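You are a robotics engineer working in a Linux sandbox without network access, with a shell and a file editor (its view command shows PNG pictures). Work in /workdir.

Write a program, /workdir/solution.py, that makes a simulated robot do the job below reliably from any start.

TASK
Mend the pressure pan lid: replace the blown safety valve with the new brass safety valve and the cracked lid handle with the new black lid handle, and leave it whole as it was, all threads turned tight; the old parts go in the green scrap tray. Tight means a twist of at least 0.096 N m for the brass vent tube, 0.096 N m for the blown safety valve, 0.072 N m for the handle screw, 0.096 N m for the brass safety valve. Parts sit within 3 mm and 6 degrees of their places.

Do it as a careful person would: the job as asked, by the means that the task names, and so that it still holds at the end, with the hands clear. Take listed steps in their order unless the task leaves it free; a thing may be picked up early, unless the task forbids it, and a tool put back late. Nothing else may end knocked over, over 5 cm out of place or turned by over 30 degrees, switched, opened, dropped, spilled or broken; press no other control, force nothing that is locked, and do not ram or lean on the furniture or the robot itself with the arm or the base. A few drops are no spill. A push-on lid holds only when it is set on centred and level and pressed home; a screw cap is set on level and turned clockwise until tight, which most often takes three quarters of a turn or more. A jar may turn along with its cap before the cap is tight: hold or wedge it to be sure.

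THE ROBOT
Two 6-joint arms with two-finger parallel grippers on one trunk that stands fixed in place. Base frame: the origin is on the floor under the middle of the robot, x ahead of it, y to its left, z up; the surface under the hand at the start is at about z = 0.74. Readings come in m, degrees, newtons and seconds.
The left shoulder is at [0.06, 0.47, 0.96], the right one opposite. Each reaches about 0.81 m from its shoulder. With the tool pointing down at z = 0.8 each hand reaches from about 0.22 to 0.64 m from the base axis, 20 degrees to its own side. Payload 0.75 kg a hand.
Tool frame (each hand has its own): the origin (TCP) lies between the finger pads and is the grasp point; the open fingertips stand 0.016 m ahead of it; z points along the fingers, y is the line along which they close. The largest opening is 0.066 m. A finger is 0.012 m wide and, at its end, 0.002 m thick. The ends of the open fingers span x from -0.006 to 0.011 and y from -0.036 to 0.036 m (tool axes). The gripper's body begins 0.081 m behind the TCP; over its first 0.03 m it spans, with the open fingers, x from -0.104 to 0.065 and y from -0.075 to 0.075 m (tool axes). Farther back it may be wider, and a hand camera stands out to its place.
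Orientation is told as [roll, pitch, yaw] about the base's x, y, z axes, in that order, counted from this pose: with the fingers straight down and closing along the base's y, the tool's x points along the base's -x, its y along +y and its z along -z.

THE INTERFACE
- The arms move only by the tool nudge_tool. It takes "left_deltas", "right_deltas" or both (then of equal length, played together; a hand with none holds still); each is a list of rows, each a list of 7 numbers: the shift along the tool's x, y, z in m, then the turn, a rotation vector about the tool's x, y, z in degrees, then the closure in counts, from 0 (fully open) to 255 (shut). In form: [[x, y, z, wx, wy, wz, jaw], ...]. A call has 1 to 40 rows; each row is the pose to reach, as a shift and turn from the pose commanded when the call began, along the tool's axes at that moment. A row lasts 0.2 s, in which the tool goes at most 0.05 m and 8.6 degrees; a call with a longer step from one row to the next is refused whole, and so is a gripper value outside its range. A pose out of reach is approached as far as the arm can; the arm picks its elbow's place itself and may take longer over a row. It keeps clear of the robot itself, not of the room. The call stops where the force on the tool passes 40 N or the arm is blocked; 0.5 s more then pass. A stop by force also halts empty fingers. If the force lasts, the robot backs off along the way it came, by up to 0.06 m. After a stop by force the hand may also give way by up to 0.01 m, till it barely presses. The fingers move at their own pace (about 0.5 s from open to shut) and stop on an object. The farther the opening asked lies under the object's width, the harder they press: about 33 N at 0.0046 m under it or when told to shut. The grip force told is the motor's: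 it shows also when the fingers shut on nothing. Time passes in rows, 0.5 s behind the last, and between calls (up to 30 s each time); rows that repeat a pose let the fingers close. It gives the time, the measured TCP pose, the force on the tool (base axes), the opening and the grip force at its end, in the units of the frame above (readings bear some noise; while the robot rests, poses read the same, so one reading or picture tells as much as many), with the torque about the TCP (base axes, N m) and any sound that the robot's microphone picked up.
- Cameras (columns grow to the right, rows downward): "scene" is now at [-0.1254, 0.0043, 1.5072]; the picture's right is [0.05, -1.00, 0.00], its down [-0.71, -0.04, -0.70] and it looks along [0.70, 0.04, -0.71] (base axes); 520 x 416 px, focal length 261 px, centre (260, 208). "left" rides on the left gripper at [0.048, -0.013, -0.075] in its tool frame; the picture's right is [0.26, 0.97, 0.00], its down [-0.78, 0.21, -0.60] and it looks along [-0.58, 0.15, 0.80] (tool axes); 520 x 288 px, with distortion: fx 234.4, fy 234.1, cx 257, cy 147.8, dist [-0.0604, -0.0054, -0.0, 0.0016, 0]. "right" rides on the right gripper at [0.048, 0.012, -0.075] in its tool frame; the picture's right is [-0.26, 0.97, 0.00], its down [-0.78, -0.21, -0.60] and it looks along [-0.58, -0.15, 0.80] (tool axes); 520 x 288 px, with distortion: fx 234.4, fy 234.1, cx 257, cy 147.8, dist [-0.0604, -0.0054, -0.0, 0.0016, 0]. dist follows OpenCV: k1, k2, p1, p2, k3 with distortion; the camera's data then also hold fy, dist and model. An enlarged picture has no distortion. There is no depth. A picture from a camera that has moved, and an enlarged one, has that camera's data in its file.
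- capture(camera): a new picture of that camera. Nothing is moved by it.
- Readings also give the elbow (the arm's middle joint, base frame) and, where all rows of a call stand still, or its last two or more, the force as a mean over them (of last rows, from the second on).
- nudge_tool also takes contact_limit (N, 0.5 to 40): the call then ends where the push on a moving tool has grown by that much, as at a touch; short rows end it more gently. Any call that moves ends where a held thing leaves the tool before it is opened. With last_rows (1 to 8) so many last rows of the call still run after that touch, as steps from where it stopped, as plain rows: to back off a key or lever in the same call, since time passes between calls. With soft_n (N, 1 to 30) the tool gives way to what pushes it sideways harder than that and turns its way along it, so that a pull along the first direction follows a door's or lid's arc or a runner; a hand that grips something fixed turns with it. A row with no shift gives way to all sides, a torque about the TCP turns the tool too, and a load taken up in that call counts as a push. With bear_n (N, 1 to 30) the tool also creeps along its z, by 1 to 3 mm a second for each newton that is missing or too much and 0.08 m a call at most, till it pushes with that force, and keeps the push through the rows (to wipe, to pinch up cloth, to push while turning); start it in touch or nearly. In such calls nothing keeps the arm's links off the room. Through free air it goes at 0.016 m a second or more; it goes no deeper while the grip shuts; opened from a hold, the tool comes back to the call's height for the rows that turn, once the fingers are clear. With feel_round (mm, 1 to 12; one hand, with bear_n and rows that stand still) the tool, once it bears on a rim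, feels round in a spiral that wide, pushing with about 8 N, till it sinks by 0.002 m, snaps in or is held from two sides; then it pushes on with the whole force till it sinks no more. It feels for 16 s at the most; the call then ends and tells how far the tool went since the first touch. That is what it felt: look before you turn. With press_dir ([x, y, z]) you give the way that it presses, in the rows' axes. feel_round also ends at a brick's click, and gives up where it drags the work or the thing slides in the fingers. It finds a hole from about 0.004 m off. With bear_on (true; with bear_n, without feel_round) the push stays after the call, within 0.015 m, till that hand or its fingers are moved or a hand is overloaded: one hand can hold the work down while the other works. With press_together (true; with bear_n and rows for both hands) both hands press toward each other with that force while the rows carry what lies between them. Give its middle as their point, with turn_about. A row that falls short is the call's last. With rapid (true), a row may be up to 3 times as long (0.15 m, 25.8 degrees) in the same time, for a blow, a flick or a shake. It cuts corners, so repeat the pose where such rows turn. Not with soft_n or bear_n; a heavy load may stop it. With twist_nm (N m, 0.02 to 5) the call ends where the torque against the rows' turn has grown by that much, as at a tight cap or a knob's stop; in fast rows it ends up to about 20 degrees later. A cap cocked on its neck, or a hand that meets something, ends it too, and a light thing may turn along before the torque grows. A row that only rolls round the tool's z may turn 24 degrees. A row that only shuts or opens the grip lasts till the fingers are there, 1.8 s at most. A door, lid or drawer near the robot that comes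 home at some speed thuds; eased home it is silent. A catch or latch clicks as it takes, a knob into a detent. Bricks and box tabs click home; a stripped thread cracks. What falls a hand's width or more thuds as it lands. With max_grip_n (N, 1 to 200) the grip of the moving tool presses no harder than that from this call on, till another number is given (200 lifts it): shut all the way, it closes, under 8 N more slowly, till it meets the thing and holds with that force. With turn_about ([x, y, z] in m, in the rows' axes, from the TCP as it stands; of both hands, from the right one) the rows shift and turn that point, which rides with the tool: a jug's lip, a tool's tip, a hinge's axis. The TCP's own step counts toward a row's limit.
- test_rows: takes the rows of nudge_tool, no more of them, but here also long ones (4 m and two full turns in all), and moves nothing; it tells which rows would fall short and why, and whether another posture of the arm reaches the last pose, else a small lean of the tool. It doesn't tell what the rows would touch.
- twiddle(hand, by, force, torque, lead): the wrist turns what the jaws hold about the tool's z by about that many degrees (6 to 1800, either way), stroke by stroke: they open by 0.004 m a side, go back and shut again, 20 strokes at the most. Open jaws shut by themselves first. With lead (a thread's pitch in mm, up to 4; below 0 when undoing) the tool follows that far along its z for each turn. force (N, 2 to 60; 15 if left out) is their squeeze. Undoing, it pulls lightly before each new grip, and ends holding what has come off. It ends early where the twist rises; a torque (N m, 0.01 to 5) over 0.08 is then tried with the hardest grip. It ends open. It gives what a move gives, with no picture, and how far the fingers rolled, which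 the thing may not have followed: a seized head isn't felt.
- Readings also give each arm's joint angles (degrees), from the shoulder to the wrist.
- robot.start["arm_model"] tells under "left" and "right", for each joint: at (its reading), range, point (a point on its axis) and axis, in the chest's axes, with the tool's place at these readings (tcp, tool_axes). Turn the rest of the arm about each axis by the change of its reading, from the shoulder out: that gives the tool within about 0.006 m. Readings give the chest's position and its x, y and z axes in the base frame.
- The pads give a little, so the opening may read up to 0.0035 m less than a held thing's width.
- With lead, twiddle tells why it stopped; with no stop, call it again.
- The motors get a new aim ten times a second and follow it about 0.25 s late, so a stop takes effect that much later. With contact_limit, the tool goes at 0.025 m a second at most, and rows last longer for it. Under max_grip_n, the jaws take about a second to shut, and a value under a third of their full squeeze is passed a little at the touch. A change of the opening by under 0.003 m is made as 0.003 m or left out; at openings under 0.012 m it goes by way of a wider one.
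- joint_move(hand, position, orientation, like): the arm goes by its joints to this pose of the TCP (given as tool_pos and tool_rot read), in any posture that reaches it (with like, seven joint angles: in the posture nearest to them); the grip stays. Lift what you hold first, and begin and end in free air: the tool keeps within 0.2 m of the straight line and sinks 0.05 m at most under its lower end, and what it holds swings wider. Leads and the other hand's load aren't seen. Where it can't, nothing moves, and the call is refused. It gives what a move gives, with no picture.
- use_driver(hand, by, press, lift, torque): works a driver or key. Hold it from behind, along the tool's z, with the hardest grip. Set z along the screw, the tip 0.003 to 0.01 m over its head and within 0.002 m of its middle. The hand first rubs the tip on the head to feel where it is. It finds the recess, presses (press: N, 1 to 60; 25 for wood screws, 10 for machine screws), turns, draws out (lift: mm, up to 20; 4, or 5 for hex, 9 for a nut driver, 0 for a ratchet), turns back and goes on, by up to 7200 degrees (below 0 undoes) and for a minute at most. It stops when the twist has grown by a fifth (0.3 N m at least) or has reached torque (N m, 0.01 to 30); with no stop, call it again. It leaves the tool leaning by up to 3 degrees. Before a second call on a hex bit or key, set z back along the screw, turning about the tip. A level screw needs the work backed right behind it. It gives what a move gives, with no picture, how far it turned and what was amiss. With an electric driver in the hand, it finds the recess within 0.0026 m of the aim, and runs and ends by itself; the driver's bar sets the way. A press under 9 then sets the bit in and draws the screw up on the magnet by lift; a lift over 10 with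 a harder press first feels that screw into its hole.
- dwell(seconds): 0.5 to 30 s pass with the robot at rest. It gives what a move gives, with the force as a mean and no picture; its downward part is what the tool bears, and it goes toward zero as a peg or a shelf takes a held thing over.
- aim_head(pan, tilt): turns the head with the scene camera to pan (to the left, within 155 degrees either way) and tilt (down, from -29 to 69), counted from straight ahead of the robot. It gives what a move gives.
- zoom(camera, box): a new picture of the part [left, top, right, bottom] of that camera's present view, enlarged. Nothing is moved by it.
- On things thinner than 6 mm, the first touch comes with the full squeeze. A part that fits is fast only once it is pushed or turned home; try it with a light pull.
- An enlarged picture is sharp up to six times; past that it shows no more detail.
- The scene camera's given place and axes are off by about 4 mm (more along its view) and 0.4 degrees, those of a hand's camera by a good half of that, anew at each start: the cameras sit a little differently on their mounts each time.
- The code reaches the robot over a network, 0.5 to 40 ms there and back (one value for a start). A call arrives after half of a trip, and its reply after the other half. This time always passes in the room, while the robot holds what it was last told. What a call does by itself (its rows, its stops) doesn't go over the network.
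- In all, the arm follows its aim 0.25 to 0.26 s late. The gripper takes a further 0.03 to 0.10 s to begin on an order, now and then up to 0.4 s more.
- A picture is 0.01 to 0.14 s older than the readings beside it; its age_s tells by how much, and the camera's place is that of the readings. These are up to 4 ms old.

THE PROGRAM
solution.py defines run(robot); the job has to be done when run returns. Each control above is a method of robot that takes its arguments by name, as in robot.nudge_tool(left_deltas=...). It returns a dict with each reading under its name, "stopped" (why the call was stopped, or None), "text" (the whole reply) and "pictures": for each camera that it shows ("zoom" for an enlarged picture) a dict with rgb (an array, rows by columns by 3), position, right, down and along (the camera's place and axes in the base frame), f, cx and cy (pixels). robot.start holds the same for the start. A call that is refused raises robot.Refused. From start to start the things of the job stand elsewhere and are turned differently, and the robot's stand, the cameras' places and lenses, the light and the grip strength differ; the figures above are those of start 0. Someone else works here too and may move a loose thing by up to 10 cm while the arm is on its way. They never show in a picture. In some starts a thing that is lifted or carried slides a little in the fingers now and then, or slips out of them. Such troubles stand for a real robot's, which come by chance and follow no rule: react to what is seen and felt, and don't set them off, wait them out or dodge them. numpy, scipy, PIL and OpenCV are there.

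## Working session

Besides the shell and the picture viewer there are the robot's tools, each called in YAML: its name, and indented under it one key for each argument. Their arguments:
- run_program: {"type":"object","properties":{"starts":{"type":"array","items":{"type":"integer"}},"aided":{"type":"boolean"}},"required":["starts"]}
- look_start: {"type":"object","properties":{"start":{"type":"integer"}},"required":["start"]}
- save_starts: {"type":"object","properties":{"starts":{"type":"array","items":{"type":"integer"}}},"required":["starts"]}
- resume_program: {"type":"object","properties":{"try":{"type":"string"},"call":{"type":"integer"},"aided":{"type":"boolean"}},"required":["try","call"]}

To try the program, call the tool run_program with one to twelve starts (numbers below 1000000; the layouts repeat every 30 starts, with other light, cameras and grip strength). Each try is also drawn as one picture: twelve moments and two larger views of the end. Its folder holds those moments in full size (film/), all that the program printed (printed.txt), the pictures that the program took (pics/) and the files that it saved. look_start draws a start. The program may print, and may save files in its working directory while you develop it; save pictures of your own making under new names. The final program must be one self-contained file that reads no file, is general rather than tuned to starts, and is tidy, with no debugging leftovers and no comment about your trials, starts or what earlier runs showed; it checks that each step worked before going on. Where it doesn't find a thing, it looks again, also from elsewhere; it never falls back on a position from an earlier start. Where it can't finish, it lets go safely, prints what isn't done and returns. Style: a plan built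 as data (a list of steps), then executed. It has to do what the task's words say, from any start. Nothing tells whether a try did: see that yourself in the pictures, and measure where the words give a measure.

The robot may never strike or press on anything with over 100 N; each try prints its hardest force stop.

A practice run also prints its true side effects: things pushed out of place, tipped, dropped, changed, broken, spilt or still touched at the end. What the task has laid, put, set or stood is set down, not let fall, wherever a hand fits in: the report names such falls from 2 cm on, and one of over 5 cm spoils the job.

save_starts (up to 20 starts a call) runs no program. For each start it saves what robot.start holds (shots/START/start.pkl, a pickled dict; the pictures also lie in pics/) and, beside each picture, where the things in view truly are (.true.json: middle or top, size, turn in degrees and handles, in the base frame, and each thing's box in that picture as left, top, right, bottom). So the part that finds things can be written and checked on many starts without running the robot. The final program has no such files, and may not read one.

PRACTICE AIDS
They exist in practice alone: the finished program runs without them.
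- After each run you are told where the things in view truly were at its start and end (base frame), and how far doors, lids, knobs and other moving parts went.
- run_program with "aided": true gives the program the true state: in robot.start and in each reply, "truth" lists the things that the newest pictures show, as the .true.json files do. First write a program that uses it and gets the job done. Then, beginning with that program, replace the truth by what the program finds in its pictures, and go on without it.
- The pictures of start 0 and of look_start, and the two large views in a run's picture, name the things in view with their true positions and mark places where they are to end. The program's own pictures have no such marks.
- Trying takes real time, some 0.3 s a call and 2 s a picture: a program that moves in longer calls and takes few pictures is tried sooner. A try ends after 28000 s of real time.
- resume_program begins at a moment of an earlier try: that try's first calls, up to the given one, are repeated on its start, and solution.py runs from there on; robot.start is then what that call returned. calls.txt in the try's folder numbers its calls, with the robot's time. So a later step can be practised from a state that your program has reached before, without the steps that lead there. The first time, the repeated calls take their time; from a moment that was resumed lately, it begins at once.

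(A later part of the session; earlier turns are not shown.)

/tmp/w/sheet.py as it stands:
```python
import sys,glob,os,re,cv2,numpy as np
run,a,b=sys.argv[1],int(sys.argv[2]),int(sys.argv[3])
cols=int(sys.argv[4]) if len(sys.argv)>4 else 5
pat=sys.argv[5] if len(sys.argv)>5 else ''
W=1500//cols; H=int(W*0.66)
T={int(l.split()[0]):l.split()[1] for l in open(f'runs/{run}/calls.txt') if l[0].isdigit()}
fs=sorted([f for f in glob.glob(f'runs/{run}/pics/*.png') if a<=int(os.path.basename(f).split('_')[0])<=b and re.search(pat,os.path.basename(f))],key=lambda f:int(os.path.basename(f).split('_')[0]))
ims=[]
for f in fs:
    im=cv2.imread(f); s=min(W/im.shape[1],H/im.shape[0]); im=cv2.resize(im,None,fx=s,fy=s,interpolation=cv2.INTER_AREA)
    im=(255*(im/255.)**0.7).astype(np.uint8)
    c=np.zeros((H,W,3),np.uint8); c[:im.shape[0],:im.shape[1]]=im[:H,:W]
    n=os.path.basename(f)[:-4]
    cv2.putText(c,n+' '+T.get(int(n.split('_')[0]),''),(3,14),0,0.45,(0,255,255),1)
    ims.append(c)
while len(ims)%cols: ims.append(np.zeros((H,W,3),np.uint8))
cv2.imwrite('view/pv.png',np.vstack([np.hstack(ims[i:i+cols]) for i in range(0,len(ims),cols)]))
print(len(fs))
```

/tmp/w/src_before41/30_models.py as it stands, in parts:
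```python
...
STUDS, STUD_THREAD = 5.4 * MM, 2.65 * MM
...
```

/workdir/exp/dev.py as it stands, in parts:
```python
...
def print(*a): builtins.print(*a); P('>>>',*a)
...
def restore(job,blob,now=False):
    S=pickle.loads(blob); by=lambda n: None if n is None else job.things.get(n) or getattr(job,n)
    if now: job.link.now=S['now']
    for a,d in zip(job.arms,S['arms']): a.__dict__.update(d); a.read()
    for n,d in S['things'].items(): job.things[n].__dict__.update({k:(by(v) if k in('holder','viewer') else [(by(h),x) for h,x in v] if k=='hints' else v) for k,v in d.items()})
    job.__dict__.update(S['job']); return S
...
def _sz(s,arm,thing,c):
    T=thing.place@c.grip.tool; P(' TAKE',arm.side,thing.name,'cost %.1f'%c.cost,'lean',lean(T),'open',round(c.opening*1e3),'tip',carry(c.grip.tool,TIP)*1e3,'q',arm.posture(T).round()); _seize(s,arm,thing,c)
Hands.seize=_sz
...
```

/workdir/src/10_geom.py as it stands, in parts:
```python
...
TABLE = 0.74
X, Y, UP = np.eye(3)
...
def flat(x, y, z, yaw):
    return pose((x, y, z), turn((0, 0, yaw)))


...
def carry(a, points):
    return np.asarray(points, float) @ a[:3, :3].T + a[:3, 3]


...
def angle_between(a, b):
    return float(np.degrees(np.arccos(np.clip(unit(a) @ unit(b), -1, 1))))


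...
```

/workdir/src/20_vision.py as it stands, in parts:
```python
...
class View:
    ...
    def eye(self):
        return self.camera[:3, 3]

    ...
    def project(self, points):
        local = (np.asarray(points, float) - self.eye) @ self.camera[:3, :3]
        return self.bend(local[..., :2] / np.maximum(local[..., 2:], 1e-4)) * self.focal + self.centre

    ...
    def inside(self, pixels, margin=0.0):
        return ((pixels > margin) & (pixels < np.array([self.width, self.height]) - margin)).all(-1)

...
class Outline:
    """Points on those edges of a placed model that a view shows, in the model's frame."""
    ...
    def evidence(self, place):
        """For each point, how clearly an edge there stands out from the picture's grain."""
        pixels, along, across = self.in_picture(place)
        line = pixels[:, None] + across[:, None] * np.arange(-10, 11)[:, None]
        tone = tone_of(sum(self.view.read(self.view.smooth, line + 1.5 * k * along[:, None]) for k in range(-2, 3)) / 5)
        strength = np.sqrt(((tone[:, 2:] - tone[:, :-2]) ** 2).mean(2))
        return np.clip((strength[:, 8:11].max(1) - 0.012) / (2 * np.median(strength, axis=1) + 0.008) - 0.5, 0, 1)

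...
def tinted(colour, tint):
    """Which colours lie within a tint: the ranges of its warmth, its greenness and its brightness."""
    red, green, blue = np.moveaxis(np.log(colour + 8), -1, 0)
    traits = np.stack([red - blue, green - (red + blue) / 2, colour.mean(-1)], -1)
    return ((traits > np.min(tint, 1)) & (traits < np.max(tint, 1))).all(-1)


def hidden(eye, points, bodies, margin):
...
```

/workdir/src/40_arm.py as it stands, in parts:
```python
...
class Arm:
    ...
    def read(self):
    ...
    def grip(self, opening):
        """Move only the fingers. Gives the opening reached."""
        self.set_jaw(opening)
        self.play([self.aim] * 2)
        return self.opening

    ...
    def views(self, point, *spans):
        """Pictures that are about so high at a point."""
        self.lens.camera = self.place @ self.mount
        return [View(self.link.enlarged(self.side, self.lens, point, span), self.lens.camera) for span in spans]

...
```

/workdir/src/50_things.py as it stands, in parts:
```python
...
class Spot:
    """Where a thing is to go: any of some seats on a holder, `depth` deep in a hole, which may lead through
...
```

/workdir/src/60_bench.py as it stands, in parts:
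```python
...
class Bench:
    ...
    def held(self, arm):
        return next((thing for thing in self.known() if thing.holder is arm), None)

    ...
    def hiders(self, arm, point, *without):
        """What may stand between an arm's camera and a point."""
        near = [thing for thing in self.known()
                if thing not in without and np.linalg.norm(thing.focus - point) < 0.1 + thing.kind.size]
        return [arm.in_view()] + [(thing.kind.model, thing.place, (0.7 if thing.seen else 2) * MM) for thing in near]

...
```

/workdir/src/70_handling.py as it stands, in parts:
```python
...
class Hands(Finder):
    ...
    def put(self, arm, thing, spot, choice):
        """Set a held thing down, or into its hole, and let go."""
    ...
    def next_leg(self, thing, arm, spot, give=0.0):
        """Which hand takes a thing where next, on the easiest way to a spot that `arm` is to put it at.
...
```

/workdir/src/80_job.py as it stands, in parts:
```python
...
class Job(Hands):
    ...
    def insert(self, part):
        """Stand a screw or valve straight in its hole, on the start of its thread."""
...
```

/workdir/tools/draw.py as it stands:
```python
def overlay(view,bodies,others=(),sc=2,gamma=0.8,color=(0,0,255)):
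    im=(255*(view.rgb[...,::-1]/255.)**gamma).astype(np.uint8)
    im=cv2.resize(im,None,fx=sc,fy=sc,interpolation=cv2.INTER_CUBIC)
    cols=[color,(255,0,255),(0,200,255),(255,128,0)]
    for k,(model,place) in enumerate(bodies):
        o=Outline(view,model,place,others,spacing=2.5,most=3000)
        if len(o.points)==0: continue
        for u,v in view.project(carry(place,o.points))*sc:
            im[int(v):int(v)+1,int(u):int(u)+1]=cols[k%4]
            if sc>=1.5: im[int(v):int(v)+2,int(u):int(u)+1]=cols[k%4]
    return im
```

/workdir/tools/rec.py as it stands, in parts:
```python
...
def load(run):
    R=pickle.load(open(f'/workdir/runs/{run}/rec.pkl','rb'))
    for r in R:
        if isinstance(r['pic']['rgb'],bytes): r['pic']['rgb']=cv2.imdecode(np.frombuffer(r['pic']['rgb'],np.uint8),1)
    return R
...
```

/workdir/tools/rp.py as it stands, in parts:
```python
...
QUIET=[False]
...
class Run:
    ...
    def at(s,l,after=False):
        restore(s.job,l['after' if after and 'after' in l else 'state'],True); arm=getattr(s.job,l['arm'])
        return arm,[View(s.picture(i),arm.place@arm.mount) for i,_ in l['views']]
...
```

```bash
cd /workdir && cat > /tmp/w/hm.py <<'E'
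import pickle,glob,numpy as np,os,re
tot=0
for d in sorted(glob.glob('runs/0[2-4]*_start*')):
    f=d+'/calls.pkl'
    if not os.path.exists(f): continue
    try: D=pickle.load(open(f,'rb'))
    except Exception as e: continue
    if D.get('base',1) or int(d[5:8])<29: continue
    st={pickle.loads(v)['call']:k for k,v in D['states'].items() if not str(k).startswith('t')}
    last={}; out=[]; hand=None
    for n,c in enumerate(D['calls'],1):
        if 'left_tool_pos' in c['reply']: hand=np.array(c['reply']['left_tool_pos'])
        for t in c['reply'].get('truth') or []:
            if t['name'] in('black lid handle','brass safety valve') and 'centre' in t:
                p=np.array(t['centre']); k=t['name']
                if k not in last: last[k]=(p,t['yaw'],n,t['tilt'])
                elif last[k] is not None and np.linalg.norm(p-last[k][0])>0.012:
                    step=max([s for s in st if s<=n],default=None); dd=p-last[k][0]
                    if np.linalg.norm(dd[:2])>0.012: out.append(f"{k[:2]} by {(dd*1e3).round()} yaw {t['yaw']-last[k][1]:.0f} tilt {last[k][3]}>{t['tilt']} #{last[k][2]}-{n} step {st.get(step)} d {np.linalg.norm(hand-p)*1e3:.0f}")
                    last[k]=None
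                elif last[k] is not None: last[k]=(last[k][0],last[k][1],n,t['tilt'])
    if len(D['calls'])>800: tot+=1
    if out: print(d[5:],len(D['calls']),' | '.join(out))
print(tot)
E
timeout 500 python3 /tmp/w/hm.py 2>&1 | cut -c1-250
```

```text
029_start16 915 bl by [-30. -66.  -1.] yaw -21 tilt 0>71 #863-864 step 13 d 98
038_start70 558 bl by [  86.  454. -765.] yaw -94 tilt 0>13 #439-440 step 5 d 1001 | br by [-175.  415. -729.] yaw -79 tilt 0>74 #439-440 step 5 d 967
038_start71 1654 br by [-56.  41.  11.] yaw -220 tilt 0>74 #693-694 step 10 d 80
039_start74 3118 br by [19. -2.  0.] yaw -13 tilt 0>90 #452-453 step 4 d 163
039_start75 660 bl by [-13. 163.   0.] yaw 19 tilt 0>0 #419-420 step 6 d 233
039_start79 803 br by [-22.  41.   0.] yaw -210 tilt 0>180 #750-751 step 11 d 71
039_start97 806 br by [58. 25.  1.] yaw 131 tilt 0>178 #731-732 step 11 d 85
040_start65 1838 br by [13. 14.  0.] yaw 50 tilt 0>90 #286-287 step 4 d 93
041_start91 1181 bl by [ 33. -49.  -9.] yaw -4 tilt 0>5 #25-26 step 0 d 121
78
```

```bash
cd /workdir && cat src/40_arm.py; sed -n 1,55p src/30_models.py; sed -n 77,140p src/30_models.py
```

```text
# ---------------------------------------------------------------- the arms

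JOINTS = [0, 1, 3, 4, 5, 6]
LEAD_UP = np.array([0.10, 0.52, 0.32, 0.10, 0.12, 0.10])
LEAD_DOWN = np.array([0.10, 0.98, 0.30, 0.10, 0.12, 0.10])
MOST_LEAD = np.array([1.0, 2.5, 1.5, 0.6, 0.6, 0.6])
LEAD_AT_REST = (LEAD_UP - LEAD_DOWN) / 2
SOFTNESS = np.array([0.1, 0.22, 0.18, 0.0, 0.0, 0.0])
OFFSET_DOUBT = np.array([1.0, 1.0, 1.0, 2.0, 2.0, 2.0])
STICK = np.array([0.08, 0.12, 0.12, 0.10, 0.10, 0.10])
JOINT_CHOICES = [[j for j in range(6) if k >> j & 1] for k in range(1, 64)]
SHUT = 255.0
WRIST = np.array([0.0, 0.0, -0.2])


def jaw_for(opening):
    return float(np.interp(opening / MM, [0.0, 11.8, 14.0, 26.9, 45.1, 66.1], [SHUT, 210, 200, 150, 80, 0]))


class Trouble(Exception):
    """A step did not work."""


class Link:
    """Calls the robot and keeps its newest readings."""

    def __init__(self, robot):
        self.robot, self.now, self.arms = robot, robot.start, []

    def call(self, control, **arguments):
        reply = getattr(self.robot, control)(**arguments)
        if "left_tool_pos" in reply:
            self.now = reply
            for arm in self.arms:
                arm.read()
        return reply

    def picture(self, camera):
        return self.call("capture", camera=camera)["pictures"][camera]

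    def enlarged(self, camera, lens, point, span):
        """A picture that is about `span` high at a point. `lens` is the camera's whole view."""
        times = min(lens.height / (span * lens.scale(point)), 6.0)
        if times < 1.1:
            return self.picture(camera)
        half = np.array([lens.width, lens.height]) / times / 2
        middle = np.clip(lens.project(point), half, (lens.width, lens.height) - half)
        corners = [float(x) for x in (*(middle - half), *(middle + half))]
        return self.call("zoom", camera=camera, box=corners)["pictures"]["zoom"]


class Chain:
    """The kinematics of one arm, angles in degrees."""

    def __init__(self, model, chest):
        self.zero = np.array(model["at"])[JOINTS]
        self.limits = np.array(model["range"])[JOINTS]
        self.points = carry(chest, np.array(model["point"])[JOINTS])
        self.axes = unit(np.array(model["axis"])[JOINTS]) @ chest[:3, :3].T
        u, _, v = np.linalg.svd(np.array(model["tool_axes"]).T)
        self.end = chest @ pose(model["tcp"], u @ v)

    def walk(self, joints):
        """The tool's pose, and a point on each joint's axis with its direction."""
        motion, points, axes = np.eye(4), [], []
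        for point, axis, angle in zip(self.points, self.axes, joints - self.zero):
            points.append(carry(motion, point)), axes.append(motion[:3, :3] @ axis)
            rot = turn(axis * angle)
            motion = motion @ pose(point - rot @ point, rot)
        return motion @ self.end, np.array(points), np.array(axes)

    def forward(self, joints):
        return self.walk(joints)[0]

    def slopes(self, joints, point):
        """How a point that rides with the tool shifts (m) and turns (degrees) for a degree of each joint."""
        _, points, axes = self.walk(joints)
        return np.vstack([np.radians(np.cross(axes, point - points)).T, axes.T])

    def solve(self, goal, joints):
        """The joint angles nearest to the given ones that reach a pose, or None."""
        joints, weights = np.array(joints, float), np.array([300.0] * 3 + [1.0] * 3)
        for _ in range(25):
            here = self.forward(joints)
            miss = twist_of(goal @ inv(here), here[:3, 3]) * weights
            if np.abs(miss).max() < 2e-3:
                return joints
            slopes = self.slopes(joints, here[:3, 3]) * weights[:, None]
            step = np.linalg.solve(slopes.T @ slopes + 1e-4 * np.eye(6), slopes.T @ miss)
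            joints += step * min(1.0, 20 / max(np.abs(step).max(), 1e-9))
        return None


def between(a, b, share):
    return pose(a[:3, 3] + share * (b[:3, 3] - a[:3, 3]),
                turn(share * turn_of(b[:3, :3] @ a[:3, :3].T)) @ a[:3, :3])


def gap(a, b):
    """How far two poses lie apart, in m and in degrees."""
    return np.linalg.norm(a[:3, 3] - b[:3, 3]), np.linalg.norm(turn_of(a[:3, :3].T @ b[:3, :3]))


class Arm:
    """One arm with its hand and camera.

    The joints truly stand a few degrees off their readings; `offsets` is learnt from every look at a
    thing that lies level. They also stick, so `aim`, their command, is kept ahead of them."""

    def __init__(self, link, side):
        self.link, self.side = link, side
        start = link.robot.start
        chest = pose(start["chest position"], np.array(start["chest axes"], float).T)
        self.chain = Chain(start["arm_model"][side], chest)
        self.offsets, self.doubt = np.zeros(6), np.diag(OFFSET_DOUBT ** 2)
        self.learnt_at = None
        self.jaw, self.touching, self.calibrated, self.shunned, self.asked = 0.0, False, False, [], {}
        self.read()
        self.lens = View(start["pictures"][side])
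        self.mount = inv(self.told) @ self.lens.camera
        self.aim = self.joints + self.felt_lead()
        link.arms.append(self)

    def reading(self, name):
        return np.array(self.link.now[f"{self.side}_{name}"], float)

    def read(self):
        rot = Rotation.from_euler("xyz", self.reading("tool_rot"), degrees=True).as_matrix() @ DOWNWARD
        self.told = pose(self.reading("tool_pos"), rot)
        angles = self.reading("joint angles")[JOINTS]
        solved = self.chain.solve(self.told, angles)
        self.joints = angles if solved is None else solved
        self.opening = float(self.reading("opening"))
        self.force = self.reading("mean force" if f"{self.side}_mean force" in self.link.now else "wrist_force")

    def felt_lead(self):
        """How far the commands lead the joints, by the force reading. Friction shows in it only by half."""
        wrist = self.chain.walk(self.joints)[1][4]
        torques = -np.degrees(self.force @ self.chain.slopes(self.joints, wrist)[:3])
        return SOFTNESS * torques * (1 if self.touching else 2)

    @property
    def place(self):
        return self.chain.forward(self.joints + self.offsets)

    def distance(self, points):
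        """How far points lie from the shoulder, seen from above."""
        return np.linalg.norm((points - self.chain.points[0])[..., :2], axis=-1)

    def joints_for(self, goal, near):
        joints = self.chain.solve(goal, near + self.offsets)
        return None if joints is None else joints - self.offsets

    def posture(self, goal):
        """The joint angles that reach a pose with the elbow up and the wrist bent down, or None."""
        links, joints = self.chain, self.chain.zero.copy()
        if self.distance(carry(goal, WRIST)) > 0.59:
            return None
        bearings = [np.degrees(np.arctan2(*(a[:3, 3] - links.points[0])[1::-1])) for a in (links.end, goal)]
        joints[0] += (bearings[1] - bearings[0]) * np.sign(links.axes[0][2])
        here, _, axes = links.walk(joints)
        rest = goal[:3, :3] @ (align(here[:3, 2], goal[:3, 2]) @ here[:3, :3]).T
        joints[5] += turn_of(rest) @ goal[:3, 2] * np.sign(axes[5] @ here[:3, 2])
        joints = self.joints_for(goal, joints)
        if joints is None:
            return None
        joints[5] = wrap(joints[5])
        inside = (joints > links.limits[:, 0] + 4) & (joints < links.limits[:, 1] - 4)
        natural = joints[0] < 70 and joints[2] > 25 and joints[4] > 8 and abs(joints[3]) < 110
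        return joints if inside.all() and natural else None

    def meets_body(self, joints):
        """Asks the robot whether its own body would keep the hand from a pose, or leave it little room."""
        key = tuple(np.round(joints / (2, 3, 3, 10, 8, 20)))
        if key not in self.asked:
            way = [shift(0.02, 0, 0.05) @ self.chain.forward(self.aim + share * (joints - self.aim))
                   for share in (0.33, 0.67, 1)]
            rows = self.rows(way + [shift(-7 * MM) @ self.chain.forward(joints)], [self.jaw] * 4)
            self.asked[key] = "4 (" in self.link.call("test_rows", **rows)["text"]
        return self.asked[key]

    def strain(self, goal):
        """How awkward a pose is for the arm: 0 where it is easy, infinite out of reach or at the robot's own
        body. Poses like those in which something went wrong count as awkward."""
        joints, body = self.posture(goal), carry(goal, (0, 0, -0.07))
        if joints is None or body[0] < 0.28 and body[2] < 0.9 and (body[0] < 0.22 or self.meets_body(joints)):
            return np.inf
        mishaps = sum(distance < 0.03 and angle < 14 for distance, angle in (gap(goal, tool) for tool in self.shunned))
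        over = np.array([3 * (joints[0] - 64), 72 - joints[2], joints[2] - 140, 35 - joints[4], joints[4] - 110,
                         abs(joints[3]) - 55, abs(joints[5]) - 145])
        return float(((np.maximum(over, 0) / 12) ** 2).sum() + (joints[5] / 250) ** 2 + 2.5 * mishaps)

    # ------------------------------------------------------------ moving

    def set_jaw(self, opening):
        if opening is not None:
            self.jaw = jaw_for(opening)

    def rows(self, poses, jaws):
        """The argument of a call that leads the tool through poses, as the robot reads them."""
        steps = inv(self.chain.forward(self.aim)) @ np.array(poses)
        return {f"{self.side}_deltas": [[float(x) for x in (*step[:3, 3], *turn_of(step[:3, :3]), jaw)]
                                        for step, jaw in zip(steps, jaws)]}

    def play(self, aims, jaws=None, **options):
        """One call through the given joint commands. Gives why it was stopped, or None."""
        rows = self.rows([self.chain.forward(aim) for aim in aims], jaws or [self.jaw] * len(aims))
        stopped = self.link.call("nudge_tool", **rows, **options)["stopped"]
        lead = self.felt_lead()
        if not stopped:
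            asked = aims[-1] - self.joints
            in_air = np.where(SOFTNESS > 0, (asked + lead) / 2, np.clip(asked, -LEAD_UP, LEAD_UP))
            lead = asked if self.touching else in_air
        self.aim = self.joints + np.clip(lead, -MOST_LEAD, MOST_LEAD)
        return stopped

    def run(self, aims, jaws=None):
        stopped = self.play(aims, jaws)
        if stopped:
            raise Trouble(f"the {self.side} arm stopped: {stopped}")

    def route(self, goals, pace, turn_pace):
        """Joint commands along straight lines through the goals, each joint led by what it sticks."""
        aims, here, joints, lead = [], self.place, self.joints, self.aim - self.joints
        for goal in goals:
            length, angle = gap(here, goal)
            rows = int(max(1, np.ceil(length / pace), np.ceil(angle / turn_pace)))
            for row in range(1, rows + 1):
                reached = self.joints_for(between(here, goal, row / rows), joints)
                if reached is None:
                    raise Trouble(f"a place is out of the {self.side} arm's reach")
                way = reached - joints
                lead = lead + np.minimum(np.abs(way) * rows / 0.1, 1) * (np.where(way > 0, LEAD_UP, -LEAD_DOWN) - lead)
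                aims.append(reached + lead)
                joints = reached
            here = goal
        return aims

    def move(self, *goals, opening=None, pace=0.025, turn_pace=6.0):
        self.set_jaw(opening)
        self.touching = False
        aims = self.route(goals, pace, turn_pace)
        for part in np.array_split(np.array(aims), int(np.ceil(len(aims) / 24))):
            self.run(list(part))

    def push(self, newtons):
        """What the joint commands must lead by to press straight down."""
        return -newtons * SOFTNESS * np.degrees(self.chain.slopes(self.joints, self.told[:3, 3])[2])

    def bear(self, newtons=0.0):
        """Take the strain off the joints, so that they don't creep on, and leave a push straight down."""
        self.touching = newtons > 0
        self.play([self.joints + LEAD_AT_REST + self.push(newtons)] * 3)

    def step(self, chosen, by, rows=1):
        """Turn only the chosen joints."""
        aim, way = self.joints + LEAD_AT_REST, np.zeros(6)
        aim[chosen] = self.joints[chosen] + np.where(by > 0, LEAD_UP[chosen], -LEAD_DOWN[chosen])
        way[chosen] = by
        rows = max(rows, int(np.ceil(np.abs(by).sum() / 3)))
        if rows > 30:
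            raise Trouble(f"the {self.side} hand is far from where it should be")
        self.run([aim + way * min(row / rows, 1) for row in range(rows + 2)])

    def slopes(self, point):
        return self.chain.slopes(self.joints + self.offsets, carry(self.place, point))

    def miss(self, goal, point):
        """The shift and turn, in the base frame, that would take a point of the tool to its goal."""
        return twist_of(goal @ inv(self.place), carry(self.place, point))

    def settle(self, goal, point=TIP, within=1.2 * MM):
        """Small steps, each by the joints that suit it best, till the tool is near its goal."""
        self.touching = False
        weights = np.array([1 / within] * 3 + [1.5] * 3)
        for _ in range(4):
            want, slopes = self.miss(goal, point) * weights, self.slopes(point) * weights[:, None]
            if np.abs(want).max() < 1:
                break
            options = []
            for chosen in JOINT_CHOICES:
                part = slopes[:, chosen]
                step = np.linalg.lstsq(part, want, rcond=None)[0]
                options.append((((part @ step - want) ** 2).sum() + ((part * STICK[chosen]) ** 2).sum(), chosen, step))
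            _, chosen, step = min(options, key=lambda option: option[0])
            self.step(chosen, 0.9 * step)
        if np.linalg.norm(self.miss(goal, point)[:3]) > 0.01:
            raise Trouble(f"the {self.side} hand does not get to its place")

    def line_up(self, goal, point=TIP, sinking=False, within=0.35 * MM):
        """Turn the wrist, which hardly sticks, till a point of the tool is right over its goal, or till
        `sink` would take it there."""
        self.touching = False
        weights = np.array([1 / within, 1 / within, 2.5])
        for _ in range(7):
            miss, slopes = self.miss(goal, point), self.slopes(point)
            way = slopes[:, 1] / slopes[2, 1] if sinking else np.eye(6)[2]
            miss = (miss - way * miss[2])[[0, 1, 5]] * weights
            slopes = (slopes - np.outer(way, slopes[2]))[[0, 1, 5], 3:] * weights[:, None]
            if np.abs(miss).max() < 1:
                break
            by = np.linalg.solve(slopes.T @ slopes + 0.3 * np.eye(3), slopes.T @ miss)
            useful = np.abs(by) * np.linalg.norm(slopes, axis=0) > 0.4
            if useful.any():
                self.step(np.arange(3, 6)[useful], by[useful])

    def height(self, point=TIP):
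        return carry(self.place, point)[2]

    def nudge(self, goal, point=TIP):
        """Take a point a short way to a goal above or below it, by the shoulder and the wrist alone."""
        way = goal - carry(self.place, point)
        self.touching = False
        by = np.linalg.lstsq(self.slopes(point)[:3, [1, 3, 4]], way, rcond=0.05)[0]
        self.step([1, 3, 4], by, rows=1 + int(abs(way[2]) / (3 * MM)))

    def plumb(self, level, point=TIP):
        """Take a point straight up or down to a height."""
        self.nudge(np.r_[carry(self.place, point)[:2], level], point)

    def sink(self, level, point=TIP, spare=0.0, again=True):
        """Lower a point to a height by the shoulder alone, pressing lightly on what stops it. Gives how
        far above that height it stays."""
        for extra in (0.0, spare) if again else (0.0,):
            way = level - self.height(point)
            if way < -0.3 * MM:
                self.touching = True
                self.step([1], np.array([(way - extra) / self.slopes(point)[2, 1]]), rows=1 + int(-way / (2.5 * MM)))
        return self.height(point) - level

    def grip(self, opening):
        """Move only the fingers. Gives the opening reached."""
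        self.set_jaw(opening)
        self.play([self.aim] * 2)
        return self.opening

    def rolled(self, degrees):
        """The present command with the hand rolled clockwise, as seen from above."""
        _, _, axes = self.chain.walk(self.joints)
        return self.aim + np.r_[np.zeros(5), degrees * np.sign(axes[5] @ self.told[:3, 2])]

    def roll_rows(self, start, end, jaw, pace=23.5):
        steps = max(1, int(np.ceil(abs(end - start) / pace)))
        return [(self.rolled(start + (end - start) * (k + 1) / steps), jaw) for k in range(steps)]

    def strokes(self, starts, end):
        """For each start: roll there with open fingers, grip and roll to `end`, in degrees from the present roll.
        Ends holding. Gives why it was stopped, or None."""
        rows, angle = [], 0.0
        for start in starts:
            for leg in ((angle, angle, self.jaw), (angle, start, self.jaw),
                        (start, start, SHUT), (start, end, SHUT), (end, end, SHUT)):
                rows += self.roll_rows(*leg)
            angle = end
        return self.play(*zip(*rows))

    def roll(self, degrees, pace=23.5, **options):
        """Roll clockwise and stay. Gives why the roll was stopped, or None."""
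        aims = [aim for aim, _ in self.roll_rows(0.0, degrees, self.jaw, pace)]
        return self.play(aims + aims[-1:], **options)

    # ------------------------------------------------------------ seeing

    def views(self, point, *spans):
        """Pictures that are about so high at a point."""
        self.lens.camera = self.place @ self.mount
        return [View(self.link.enlarged(self.side, self.lens, point, span), self.lens.camera) for span in spans]

    def in_view(self):
        """The hand, as something that hides other things."""
        return hand(self.opening), self.place, 0.5 * MM

    def sight(self, views, model, place, about, strays, others, riders):
        """Fit a thing that lies level, and improve the joint offsets by it. Each of `strays` is a guess at
        how far (m, degrees) it may lie from `place`; the later ones serve where the first fits poorly."""
        doubt = np.zeros((10, 10))
        doubt[:6, :6] = self.doubt
        if self.learnt_at is not None:
            travel = np.abs(self.joints - self.learnt_at)
            doubt[:6, :6] += np.diag(0.02 ** 2 + (0.004 * travel) ** 2 + (0.002 * travel[:5].sum()) ** 2)
        slopes = np.zeros((6, 10))
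        slopes[:, :6] = -self.chain.slopes(self.joints + self.offsets, carry(place, about))
        slopes[:3, 6:9], slopes[5, 9] = np.eye(3), 1.0
        slopes = np.kron(np.eye(2), place[:3, :3].T) @ slopes
        priors = [doubt + np.diag([0.0] * 6 + [far, far, 0.4 * MM, turned]) ** 2 for far, turned in strays]
        spreads = [slopes @ prior @ slopes.T + doubts(0.2 * MM, 0.1) for prior in priors]
        seen, which = find_any(views, model, place, spreads, about, others, riders)
        if seen.score < FAIR:
            return seen
        gain = priors[which] @ slopes.T @ np.linalg.inv(spreads[which])
        change = gain @ twist_of(inv(place) @ seen.place, about)
        self.doubt = (priors[which] - gain @ (spreads[which] - seen.doubt) @ gain.T)[:6, :6]
        before = self.place
        self.offsets, self.learnt_at = self.offsets + change[:6], self.joints
        for view in views:
            view.camera = self.place @ self.mount
        found = self.place @ inv(before) @ seen.place
        level = spin(yaw_of(found))
        return seen._replace(place=pose(carry(found, about) - carry(level, about)) @ level)

    def calibrate(self):
        """Find how the camera sits on its mount, from how it sees the fingers."""
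        about, groups = np.array([0.003, 0, 0.016]), []
        for opening in (0.014, 0.05):
            self.grip(opening)
            tips = [about] if opening < 0.02 else [about + (0, side * self.opening / 2, 0) for side in (-1, 1)]
            views = [self.views(carry(self.place, tip - (0, 0, 0.006)), 0.034)[0] for tip in tips]
            for view in views:
                view.camera, view.model = self.mount, fingers(self.opening)
            groups += views
        tries = [fit(groups, None, place, doubts(3 * MM, 0.25), self.mount[:3, 3], expected=np.eye(4), start=3 * MM)
                 for _, place in seek(groups[0], groups[0].model, [np.eye(4)], 7 * MM, about, grain=0.3 * MM)]
        best = fit(groups, None, max(tries, key=score_of).place, doubts(15 * MM, 0.25), self.mount[:3, 3],
                   expected=np.eye(4), start=0.6 * MM)
        if best.score < FAIR:
            raise Trouble(f"the {self.side} camera does not show the fingers clearly")
        self.mount, self.calibrated = inv(best.place) @ self.mount, True


# ---------------------------------------------------------------- the things, in mm
# Every part of the lid is drawn where it sits on the whole lid: origin on the table under the lid's
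# middle, x along the handle. Screws and valves have their origin under the middle of the head.

def sections(*cuts):
    return [(x, side * y, z) for x, y, heights in cuts for side in (-1, 1) for z in heights]


def pair(corners, opening, **options):
    return [Solid([(x, side * (opening / MM / 2 + y), z) for x, y, z in corners], **options) for side in (-1, 1)]


def basin(half_x, half_y, corner, wall, top, chamfer=0):
    """A tray: its outline, its floor and its four walls."""
    outline = [p for x in (-1, 1) for y in (-1, 1) for z, inset in ((0, chamfer), (2 * chamfer, 0), (top, 0))
               for p in circle(corner - inset, z, x * (half_x - corner), y * (half_y - corner), 24)]
    return ([Solid(outline, fold=60, blocks=False), box(-half_x + 3, half_x - 3, half_y - 3, 0, 4, weight=0)]
            + [box(side * half_x, side * (half_x - wall), half_y - corner / 2, 0, top, weight=0) for side in (-1, 1)]
            + [box(corner / 2 - half_x, half_x - corner / 2, wall / 2, 0, top, side * (half_y - wall / 2), weight=0)
               for side in (-1, 1)])


FINGER_END = [(-1.7, -0.07, 16), (8.34, -0.07, 16), (-1.7, 1.5, 16), (8.34, 1.5, 16)]
FINGER_TIP = FINGER_END + [(-12.2, 2.8, -14), (13, 2.8, -14), (-4, 19, -14), (14.2, 14.8, -14)]
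FINGER = FINGER_END + [(-30.4, 7.8, -66), (21.1, 7.8, -66), (-8, 49.3, -66), (24.4, 37.8, -66)]
KNUCKLE = [(x, y, z) for y in (9, 27) for x, z in ((15, -24.5), (21.5, -39), (27.7, -51), (12, -70), (0, -70))]
FINGER_POINTS = np.vstack([samples(pair(FINGER_TIP, 0)[1:], 3.5 * MM),
                           samples(pair(FINGER, 0)[1:] + pair(KNUCKLE, 0)[1:], 12 * MM)])
BODY_POINTS = MM * np.array([(x, y, -74) for x in np.linspace(-110, 70, 10) for y in np.linspace(-80, 80, 7)]
                            + [(x, y, -115) for x in (-110, 70) for y in np.linspace(-80, 80, 7)]
                            + [(x, y, -57) for x in (45, 70) for y in (-35, 0, 35)])
TIP = np.array([0.0, 0.0, 16 * MM])


def fingers(opening):
    return pair(FINGER_TIP, opening, fold=180)


def hand(opening):
    return pair(FINGER, opening, weight=0) + pair(KNUCKLE, opening, weight=0)


def hand_points(opening):
    finger = FINGER_POINTS + (0, opening / 2, 0)
    return np.vstack([finger, finger * (1, -1, 1), BODY_POINTS])


SWAY = 0.03 * np.maximum(TIP[2] - 0.02 - hand_points(0.0)[:, 2], 0.0)

SCREW = [lathe([(4.55, 0), (4.55, 2.8), (3.68, 4)]), Ring(0, 0, 4, 2.78),
         lathe([(2, -18), (2.5, -17.3), (2.5, 0)], fold=60, weight=2)]
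VALVE = [lathe([(10.35, 0), (10.35, 10.9)], n=6), lathe([(4.45, 10.9), (4.45, 12)]), lathe([(3.9, -7), (3.9, 0)])]
GUARD = [box(77, 121, 13, 50, 52), box(121, 123, 16.8, 50, 72)] + [Ring(x, 0, 52, 3.33) for x in (86, 110)]
```

```bash
cd /workdir && cat > /tmp/w/hl.py <<'E'
import sys; sys.path.insert(0,'tools')
from rp import *
QUIET[0]=True
for name in sys.argv[1:]:
    R=Run(name); J=R.job; out=[]
    for l in R.looks:
        if l['f']!='sight' or l['thing']!='repair tray' or 'after' not in l: continue
        try: arm,views=R.at(l,True)
        except KeyError: continue
        h=J.things['new handle']
        if h.holder is not J.tray or h.lost or l['without']=='new handle': continue
        v=views[0]; others=J.hiders(arm,h.focus,h)
        body=carry(h.place,h.kind.body)
        shown=v.inside(v.project(body),1)&~hidden(v.eye,body,[o[:2] for o in others],0.0)
        col=tinted(v.read(v.smooth,v.project(body[None,shown])),h.tint).mean() if shown.any() else -1
        o=Outline(v,h.kind.model,h.place,others)
        ev=np.average(o.evidence(h.place),weights=o.weights) if len(o.points)>3 else -1
        out.append('#%d%s s%.2f c%.2f e%.2f n%d'%(l['n'],'h' if J.held(arm) else '',shown.mean(),col,ev,len(o.points)))
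    print(name,' | '.join(out[:14]),flush=True)
E
timeout 500 python3 /tmp/w/hl.py 041_start91 038_start60 038_start61 038_start62 041_start101 041_start104
```

```text
041_start91 #28 s0.77 c0.10 e0.07 n163 | #60 s0.85 c1.00 e0.75 n182 | #819 s0.38 c1.00 e0.38 n68 | #822 s0.85 c1.00 e0.62 n237 | #826 s0.38 c1.00 e0.28 n136 | #841 s0.46 c1.00 e0.43 n79 | #844 s0.69 c1.00 e0.54 n230 | #853 s0.54 c1.00 e0.56 n104 | #856 s0.38 c1.00 e0.89 n77 | #859 s0.38 c1.00 e0.19 n74 | #862 s0.38 c1.00 e0.19 n78 | #865 s0.31 c1.00 e0.33 n67 | #868 s0.77 c1.00 e0.50 n234 | #873 s0.38 c1.00 e0.27 n133
038_start60 #27 s0.92 c0.92 e0.51 n176 | #355h s0.77 c1.00 e0.64 n205 | #363h s0.08 c1.00 e0.49 n149 | #375 s0.00 c-1.00 e0.42 n144 | #400h s0.23 c0.67 e0.66 n75 | #406h s0.00 c-1.00 e0.68 n11 | #409h s0.00 c-1.00 e0.73 n11 | #425 s0.00 c-1.00 e0.72 n7 | #452h s0.23 c0.67 e0.92 n100 | #466 s0.00 c-1.00 e-1.00 n0
038_start61 #27 s0.69 c0.89 e0.74 n152 | #448h s0.08 c1.00 e0.85 n22 | #456h s0.00 c-1.00 e1.00 n9 | #473 s0.00 c-1.00 e0.87 n19 | #511h s0.15 c1.00 e0.97 n48 | #517h s0.00 c-1.00 e0.99 n12 | #528h s0.00 c-1.00 e-1.00 n3 | #532h s0.00 c-1.00 e1.00 n16 | #549 s0.00 c-1.00 e1.00 n9 | #578h s0.15 c1.00 e1.00 n77 | #590 s0.00 c-1.00 e1.00 n22
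038_start62 #27 s0.92 c0.92 e0.55 n183 | #377h s0.08 c1.00 e0.99 n27 | #384h s0.00 c-1.00 e1.00 n7 | #400 s0.00 c-1.00 e0.32 n10 | #428h s0.15 c1.00 e0.77 n38 | #434h s0.08 c1.00 e0.52 n19 | #451 s0.00 c-1.00 e-1.00 n1 | #477h s0.15 c1.00 e0.99 n76 | #490 s0.00 c-1.00 e1.00 n15
041_start101 #27 s1.00 c0.92 e0.75 n174 | #405h s0.08 c1.00 e1.00 n26 | #411h s0.00 c-1.00 e1.00 n4 | #420 s0.00 c-1.00 e0.97 n5 | #508h s0.54 c1.00 e0.89 n92 | #514h s0.00 c-1.00 e-1.00 n3 | #527 s0.00 c-1.00 e-1.00 n3 | #752 s0.54 c0.86 e0.98 n60 | #756 s0.00 c-1.00 e-1.00 n0 | #759 s0.00 c-1.00 e-1.00 n0 | #763 s0.00 c-1.00 e-1.00 n0 | #786h s0.31 c1.00 e0.94 n99 | #798 s0.15 c0.00 e1.00 n35
041_start104 #27 s1.00 c0.92 e0.91 n182 | #43 s0.31 c0.50 e0.98 n129 | #48 s0.54 c0.57 e0.99 n99 | #327h s0.85 c0.91 e0.68 n254 | #333h s0.08 c1.00 e0.72 n148 | #350 s0.00 c-1.00 e0.72 n146 | #417h s0.46 c0.50 e0.77 n77 | #423h s0.00 c-1.00 e1.00 n11 | #436 s0.00 c-1.00 e0.99 n27 | #536 s0.46 c0.17 e0.99 n63 | #573h s0.00 c-1.00 e0.07 n5 | #587 s0.00 c-1.00 e-1.00 n0 | #891 s0.08 c0.00 e0.13 n68 | #894 s0.00 c-1.00 e0.37 n34
```

```bash
cd /workdir && cat > /tmp/w/hs.py <<'E'
import sys; sys.path.insert(0,'tools')
from rp import *
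QUIET[0]=True
R=Run('038_start60'); J=R.job
print([k for k in R.D['states'] if not str(k).startswith('t')])
restore(J,R.D['states'][14],True)
h=J.things['new handle']; K=h.kind
for r in K.rests+K.slants: print('rest up',(r[2,:3]*100).round(),'tilt %.0f'%angle_between(r[:3,2],UP))
goal=Spot(J.lid,[np.eye(4)],STUDS)
for side in (1,2):
  for hd in (0,90,180,270):
    place=flat(0.40,0.30,TABLE,hd)@K.rests[side]
    h.put(None,place)
    J.tray.seat=flat(0.45,0.62,TABLE,0); J.lid.seat=flat(0.45,0.0,TABLE,-90)
    t=time.time()
    try: leg=J.next_leg(h,J.left,goal); print(side,hd,'cost %.1f'%leg.cost,leg.arm.side,leg.choice.grip.width,'%.0fs'%(time.time()-t))
    except Trouble as e: print(side,hd,e,'%.0fs'%(time.time()-t)); h.lost=False
E
timeout 500 python3 /tmp/w/hs.py
```

```text
(no output)
```

```bash
cd /workdir && python3 /tmp/w/sheet.py 042_start108 1395 1620 8 && cp view/pv.png view/pv1.png; grep -n "class Outline" -A62 src/20_vision.py; grep -n "def tinted" -A10 src/20_vision.py;  grep -n "def clearance" -A16 src/*.py
```

```text
138
73:class Outline:
74-    """Points on those edges of a placed model that a view shows, in the model's frame."""
75-
76-    def __init__(self, view, model, place, others=(), spacing=4.0, most=700):
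77-        eye = carry(inv(place), view.eye)
78-        starts, ends, weights = [], [], []
79-        for part in model:
80-            if part.weight > 0:
81-                a, b = part.edges(eye)
82-                starts.append(a), ends.append(b), weights.append(np.full(len(a), part.weight))
83-        starts, ends, weights = (np.concatenate(x) for x in (starts, ends, weights))
84-        a, b = view.project(carry(place, starts)), view.project(carry(place, ends))
85-        size = np.array([view.width, view.height])
86-        outside = (np.maximum(a, b) < 0).any(1) | (np.minimum(a, b) > size).any(1)
87-        lengths = np.where(outside, 0.0, np.minimum(np.linalg.norm(b - a, axis=1), 2000.0))
88-        total = np.cumsum(lengths)
89-        marks = np.arange(0.5, total[-1] if len(total) else 0.0, max(spacing, lengths.sum() / (2 * most)))
90-        edge = np.searchsorted(total, marks)
91-        along = (1 - (total[edge] - marks) / lengths[edge])[:, None]
92-        points = starts[edge] + along * (ends - starts)[edge]
93-        keep = view.inside(view.project(carry(place, points)), 3)
94-        keep &= ~hidden(view.eye, carry(place, points), [(model, place)], -0.12 * MM)
95-        for other, where, margin in others:
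96-            keep &= ~hidden(view.eye, carry(place, points), [(other, where)], margin)
97-        self.view = view
98-        self.points, self.weights = points[keep], weights[edge][keep]
99-        self.tangents = unit((ends - starts)[edge][keep])
100-
101-    def in_picture(self, place):
102-        pixels = self.view.project(carry(place, self.points))
103-        along = unit(self.view.project(carry(place, self.points + 1e-4 * self.tangents)) - pixels)
104-        return pixels, along, along[:, ::-1] * (1, -1)
105-
106-    def evidence(self, place):
107-        """For each point, how clearly an edge there stands out from the picture's grain."""
108-        pixels, along, across = self.in_picture(place)
109-        line = pixels[:, None] + across[:, None] * np.arange(-10, 11)[:, None]
110-        tone = tone_of(sum(self.view.read(self.view.smooth, line + 1.5 * k * along[:, None]) for k in range(-2, 3)) / 5)
111-        strength = np.sqrt(((tone[:, 2:] - tone[:, :-2]) ** 2).mean(2))
112-        return np.clip((strength[:, 8:11].max(1) - 0.012) / (2 * np.median(strength, axis=1) + 0.008) - 0.5, 0, 1)
113-
114-    def match(self, place, spread):
115-        """For each point the likeliest edge near it: where it is, its normal and how clear it is."""
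116-        reach = int(np.clip(2.5 * spread, 3, 40)) + 2
117-        pixels, along, across = self.in_picture(place)
118-        line = pixels[:, None] + across[:, None] * np.arange(-reach - 1, reach + 2)[:, None]
119-        colour = sum(self.view.read(self.view.smooth, line + step * along[:, None]) for step in (-1.5, 0, 1.5)) / 3
120-        strength, steep = (np.sqrt(((x[:, 2:] - x[:, :-2]) ** 2).mean(2)) for x in (tone_of(colour), colour))
121-        strength *= self.view.inside(line[:, 1:-1], 1)
122-        mid, before, after = strength[:, 3:-3], strength[:, 2:-4], strength[:, 4:-2]
123-        clear = np.clip(mid - 0.025, 0, None) / (mid + 0.06) * (mid >= before) * (mid > after)
124-        best = (clear * np.exp(-0.5 * (np.arange(3 - reach, reach - 2) / spread) ** 2)).argmax(1)
125-        rows, top = np.arange(len(pixels)), best + 3
126-        for _ in range(2):
127-            top = top - 1 + np.stack([steep[rows, top + k] for k in (-1, 0, 1)]).argmax(0)
128-        before, mid, after = (steep[rows, top + k] for k in (-1, 0, 1))
129-        offsets = top - reach + np.clip(0.5 * (after - before) / np.maximum(2 * mid - before - after, 1e-6), -0.5, 0.5)
130-        return pixels + across * offsets[:, None], across, clear[rows, best]
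131-
132-
133-def tone_of(colour):
134-    return np.log(colour + 22)
135-
137:def tinted(colour, tint):
138-    """Which colours lie within a tint: the ranges of its warmth, its greenness and its brightness."""
139-    red, green, blue = np.moveaxis(np.log(colour + 8), -1, 0)
140-    traits = np.stack([red - blue, green - (red + blue) / 2, colour.mean(-1)], -1)
141-    return ((traits > np.min(tint, 1)) & (traits < np.max(tint, 1))).all(-1)
142-
143-
144-def hidden(eye, points, bodies, margin):
145-    out = np.zeros(len(points), bool)
146-    for model, place in bodies:
147-        back = inv(place)
src/10_geom.py:206:def clearance(solids, points, most, radii=0.0, give=0.0):
src/10_geom.py-207-    """How far the points, or balls round them, stay from the table and the solids, shrunk by `give`, up to `most`."""
src/10_geom.py-208-    least, reach = min(most, (points[:, 2] - radii).min() - TABLE), most + np.max(radii)
src/10_geom.py-209-    low, high = points.min(0) - reach, points.max(0) + reach
src/10_geom.py-210-    for solid in solids:
src/10_geom.py-211-        if (solid.middle + solid.radius > low).all() and (solid.middle - solid.radius < high).all():
src/10_geom.py-212-            least = min(least, (solid.depth(points) - radii).min() + give)
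src/10_geom.py-213-    return least
```

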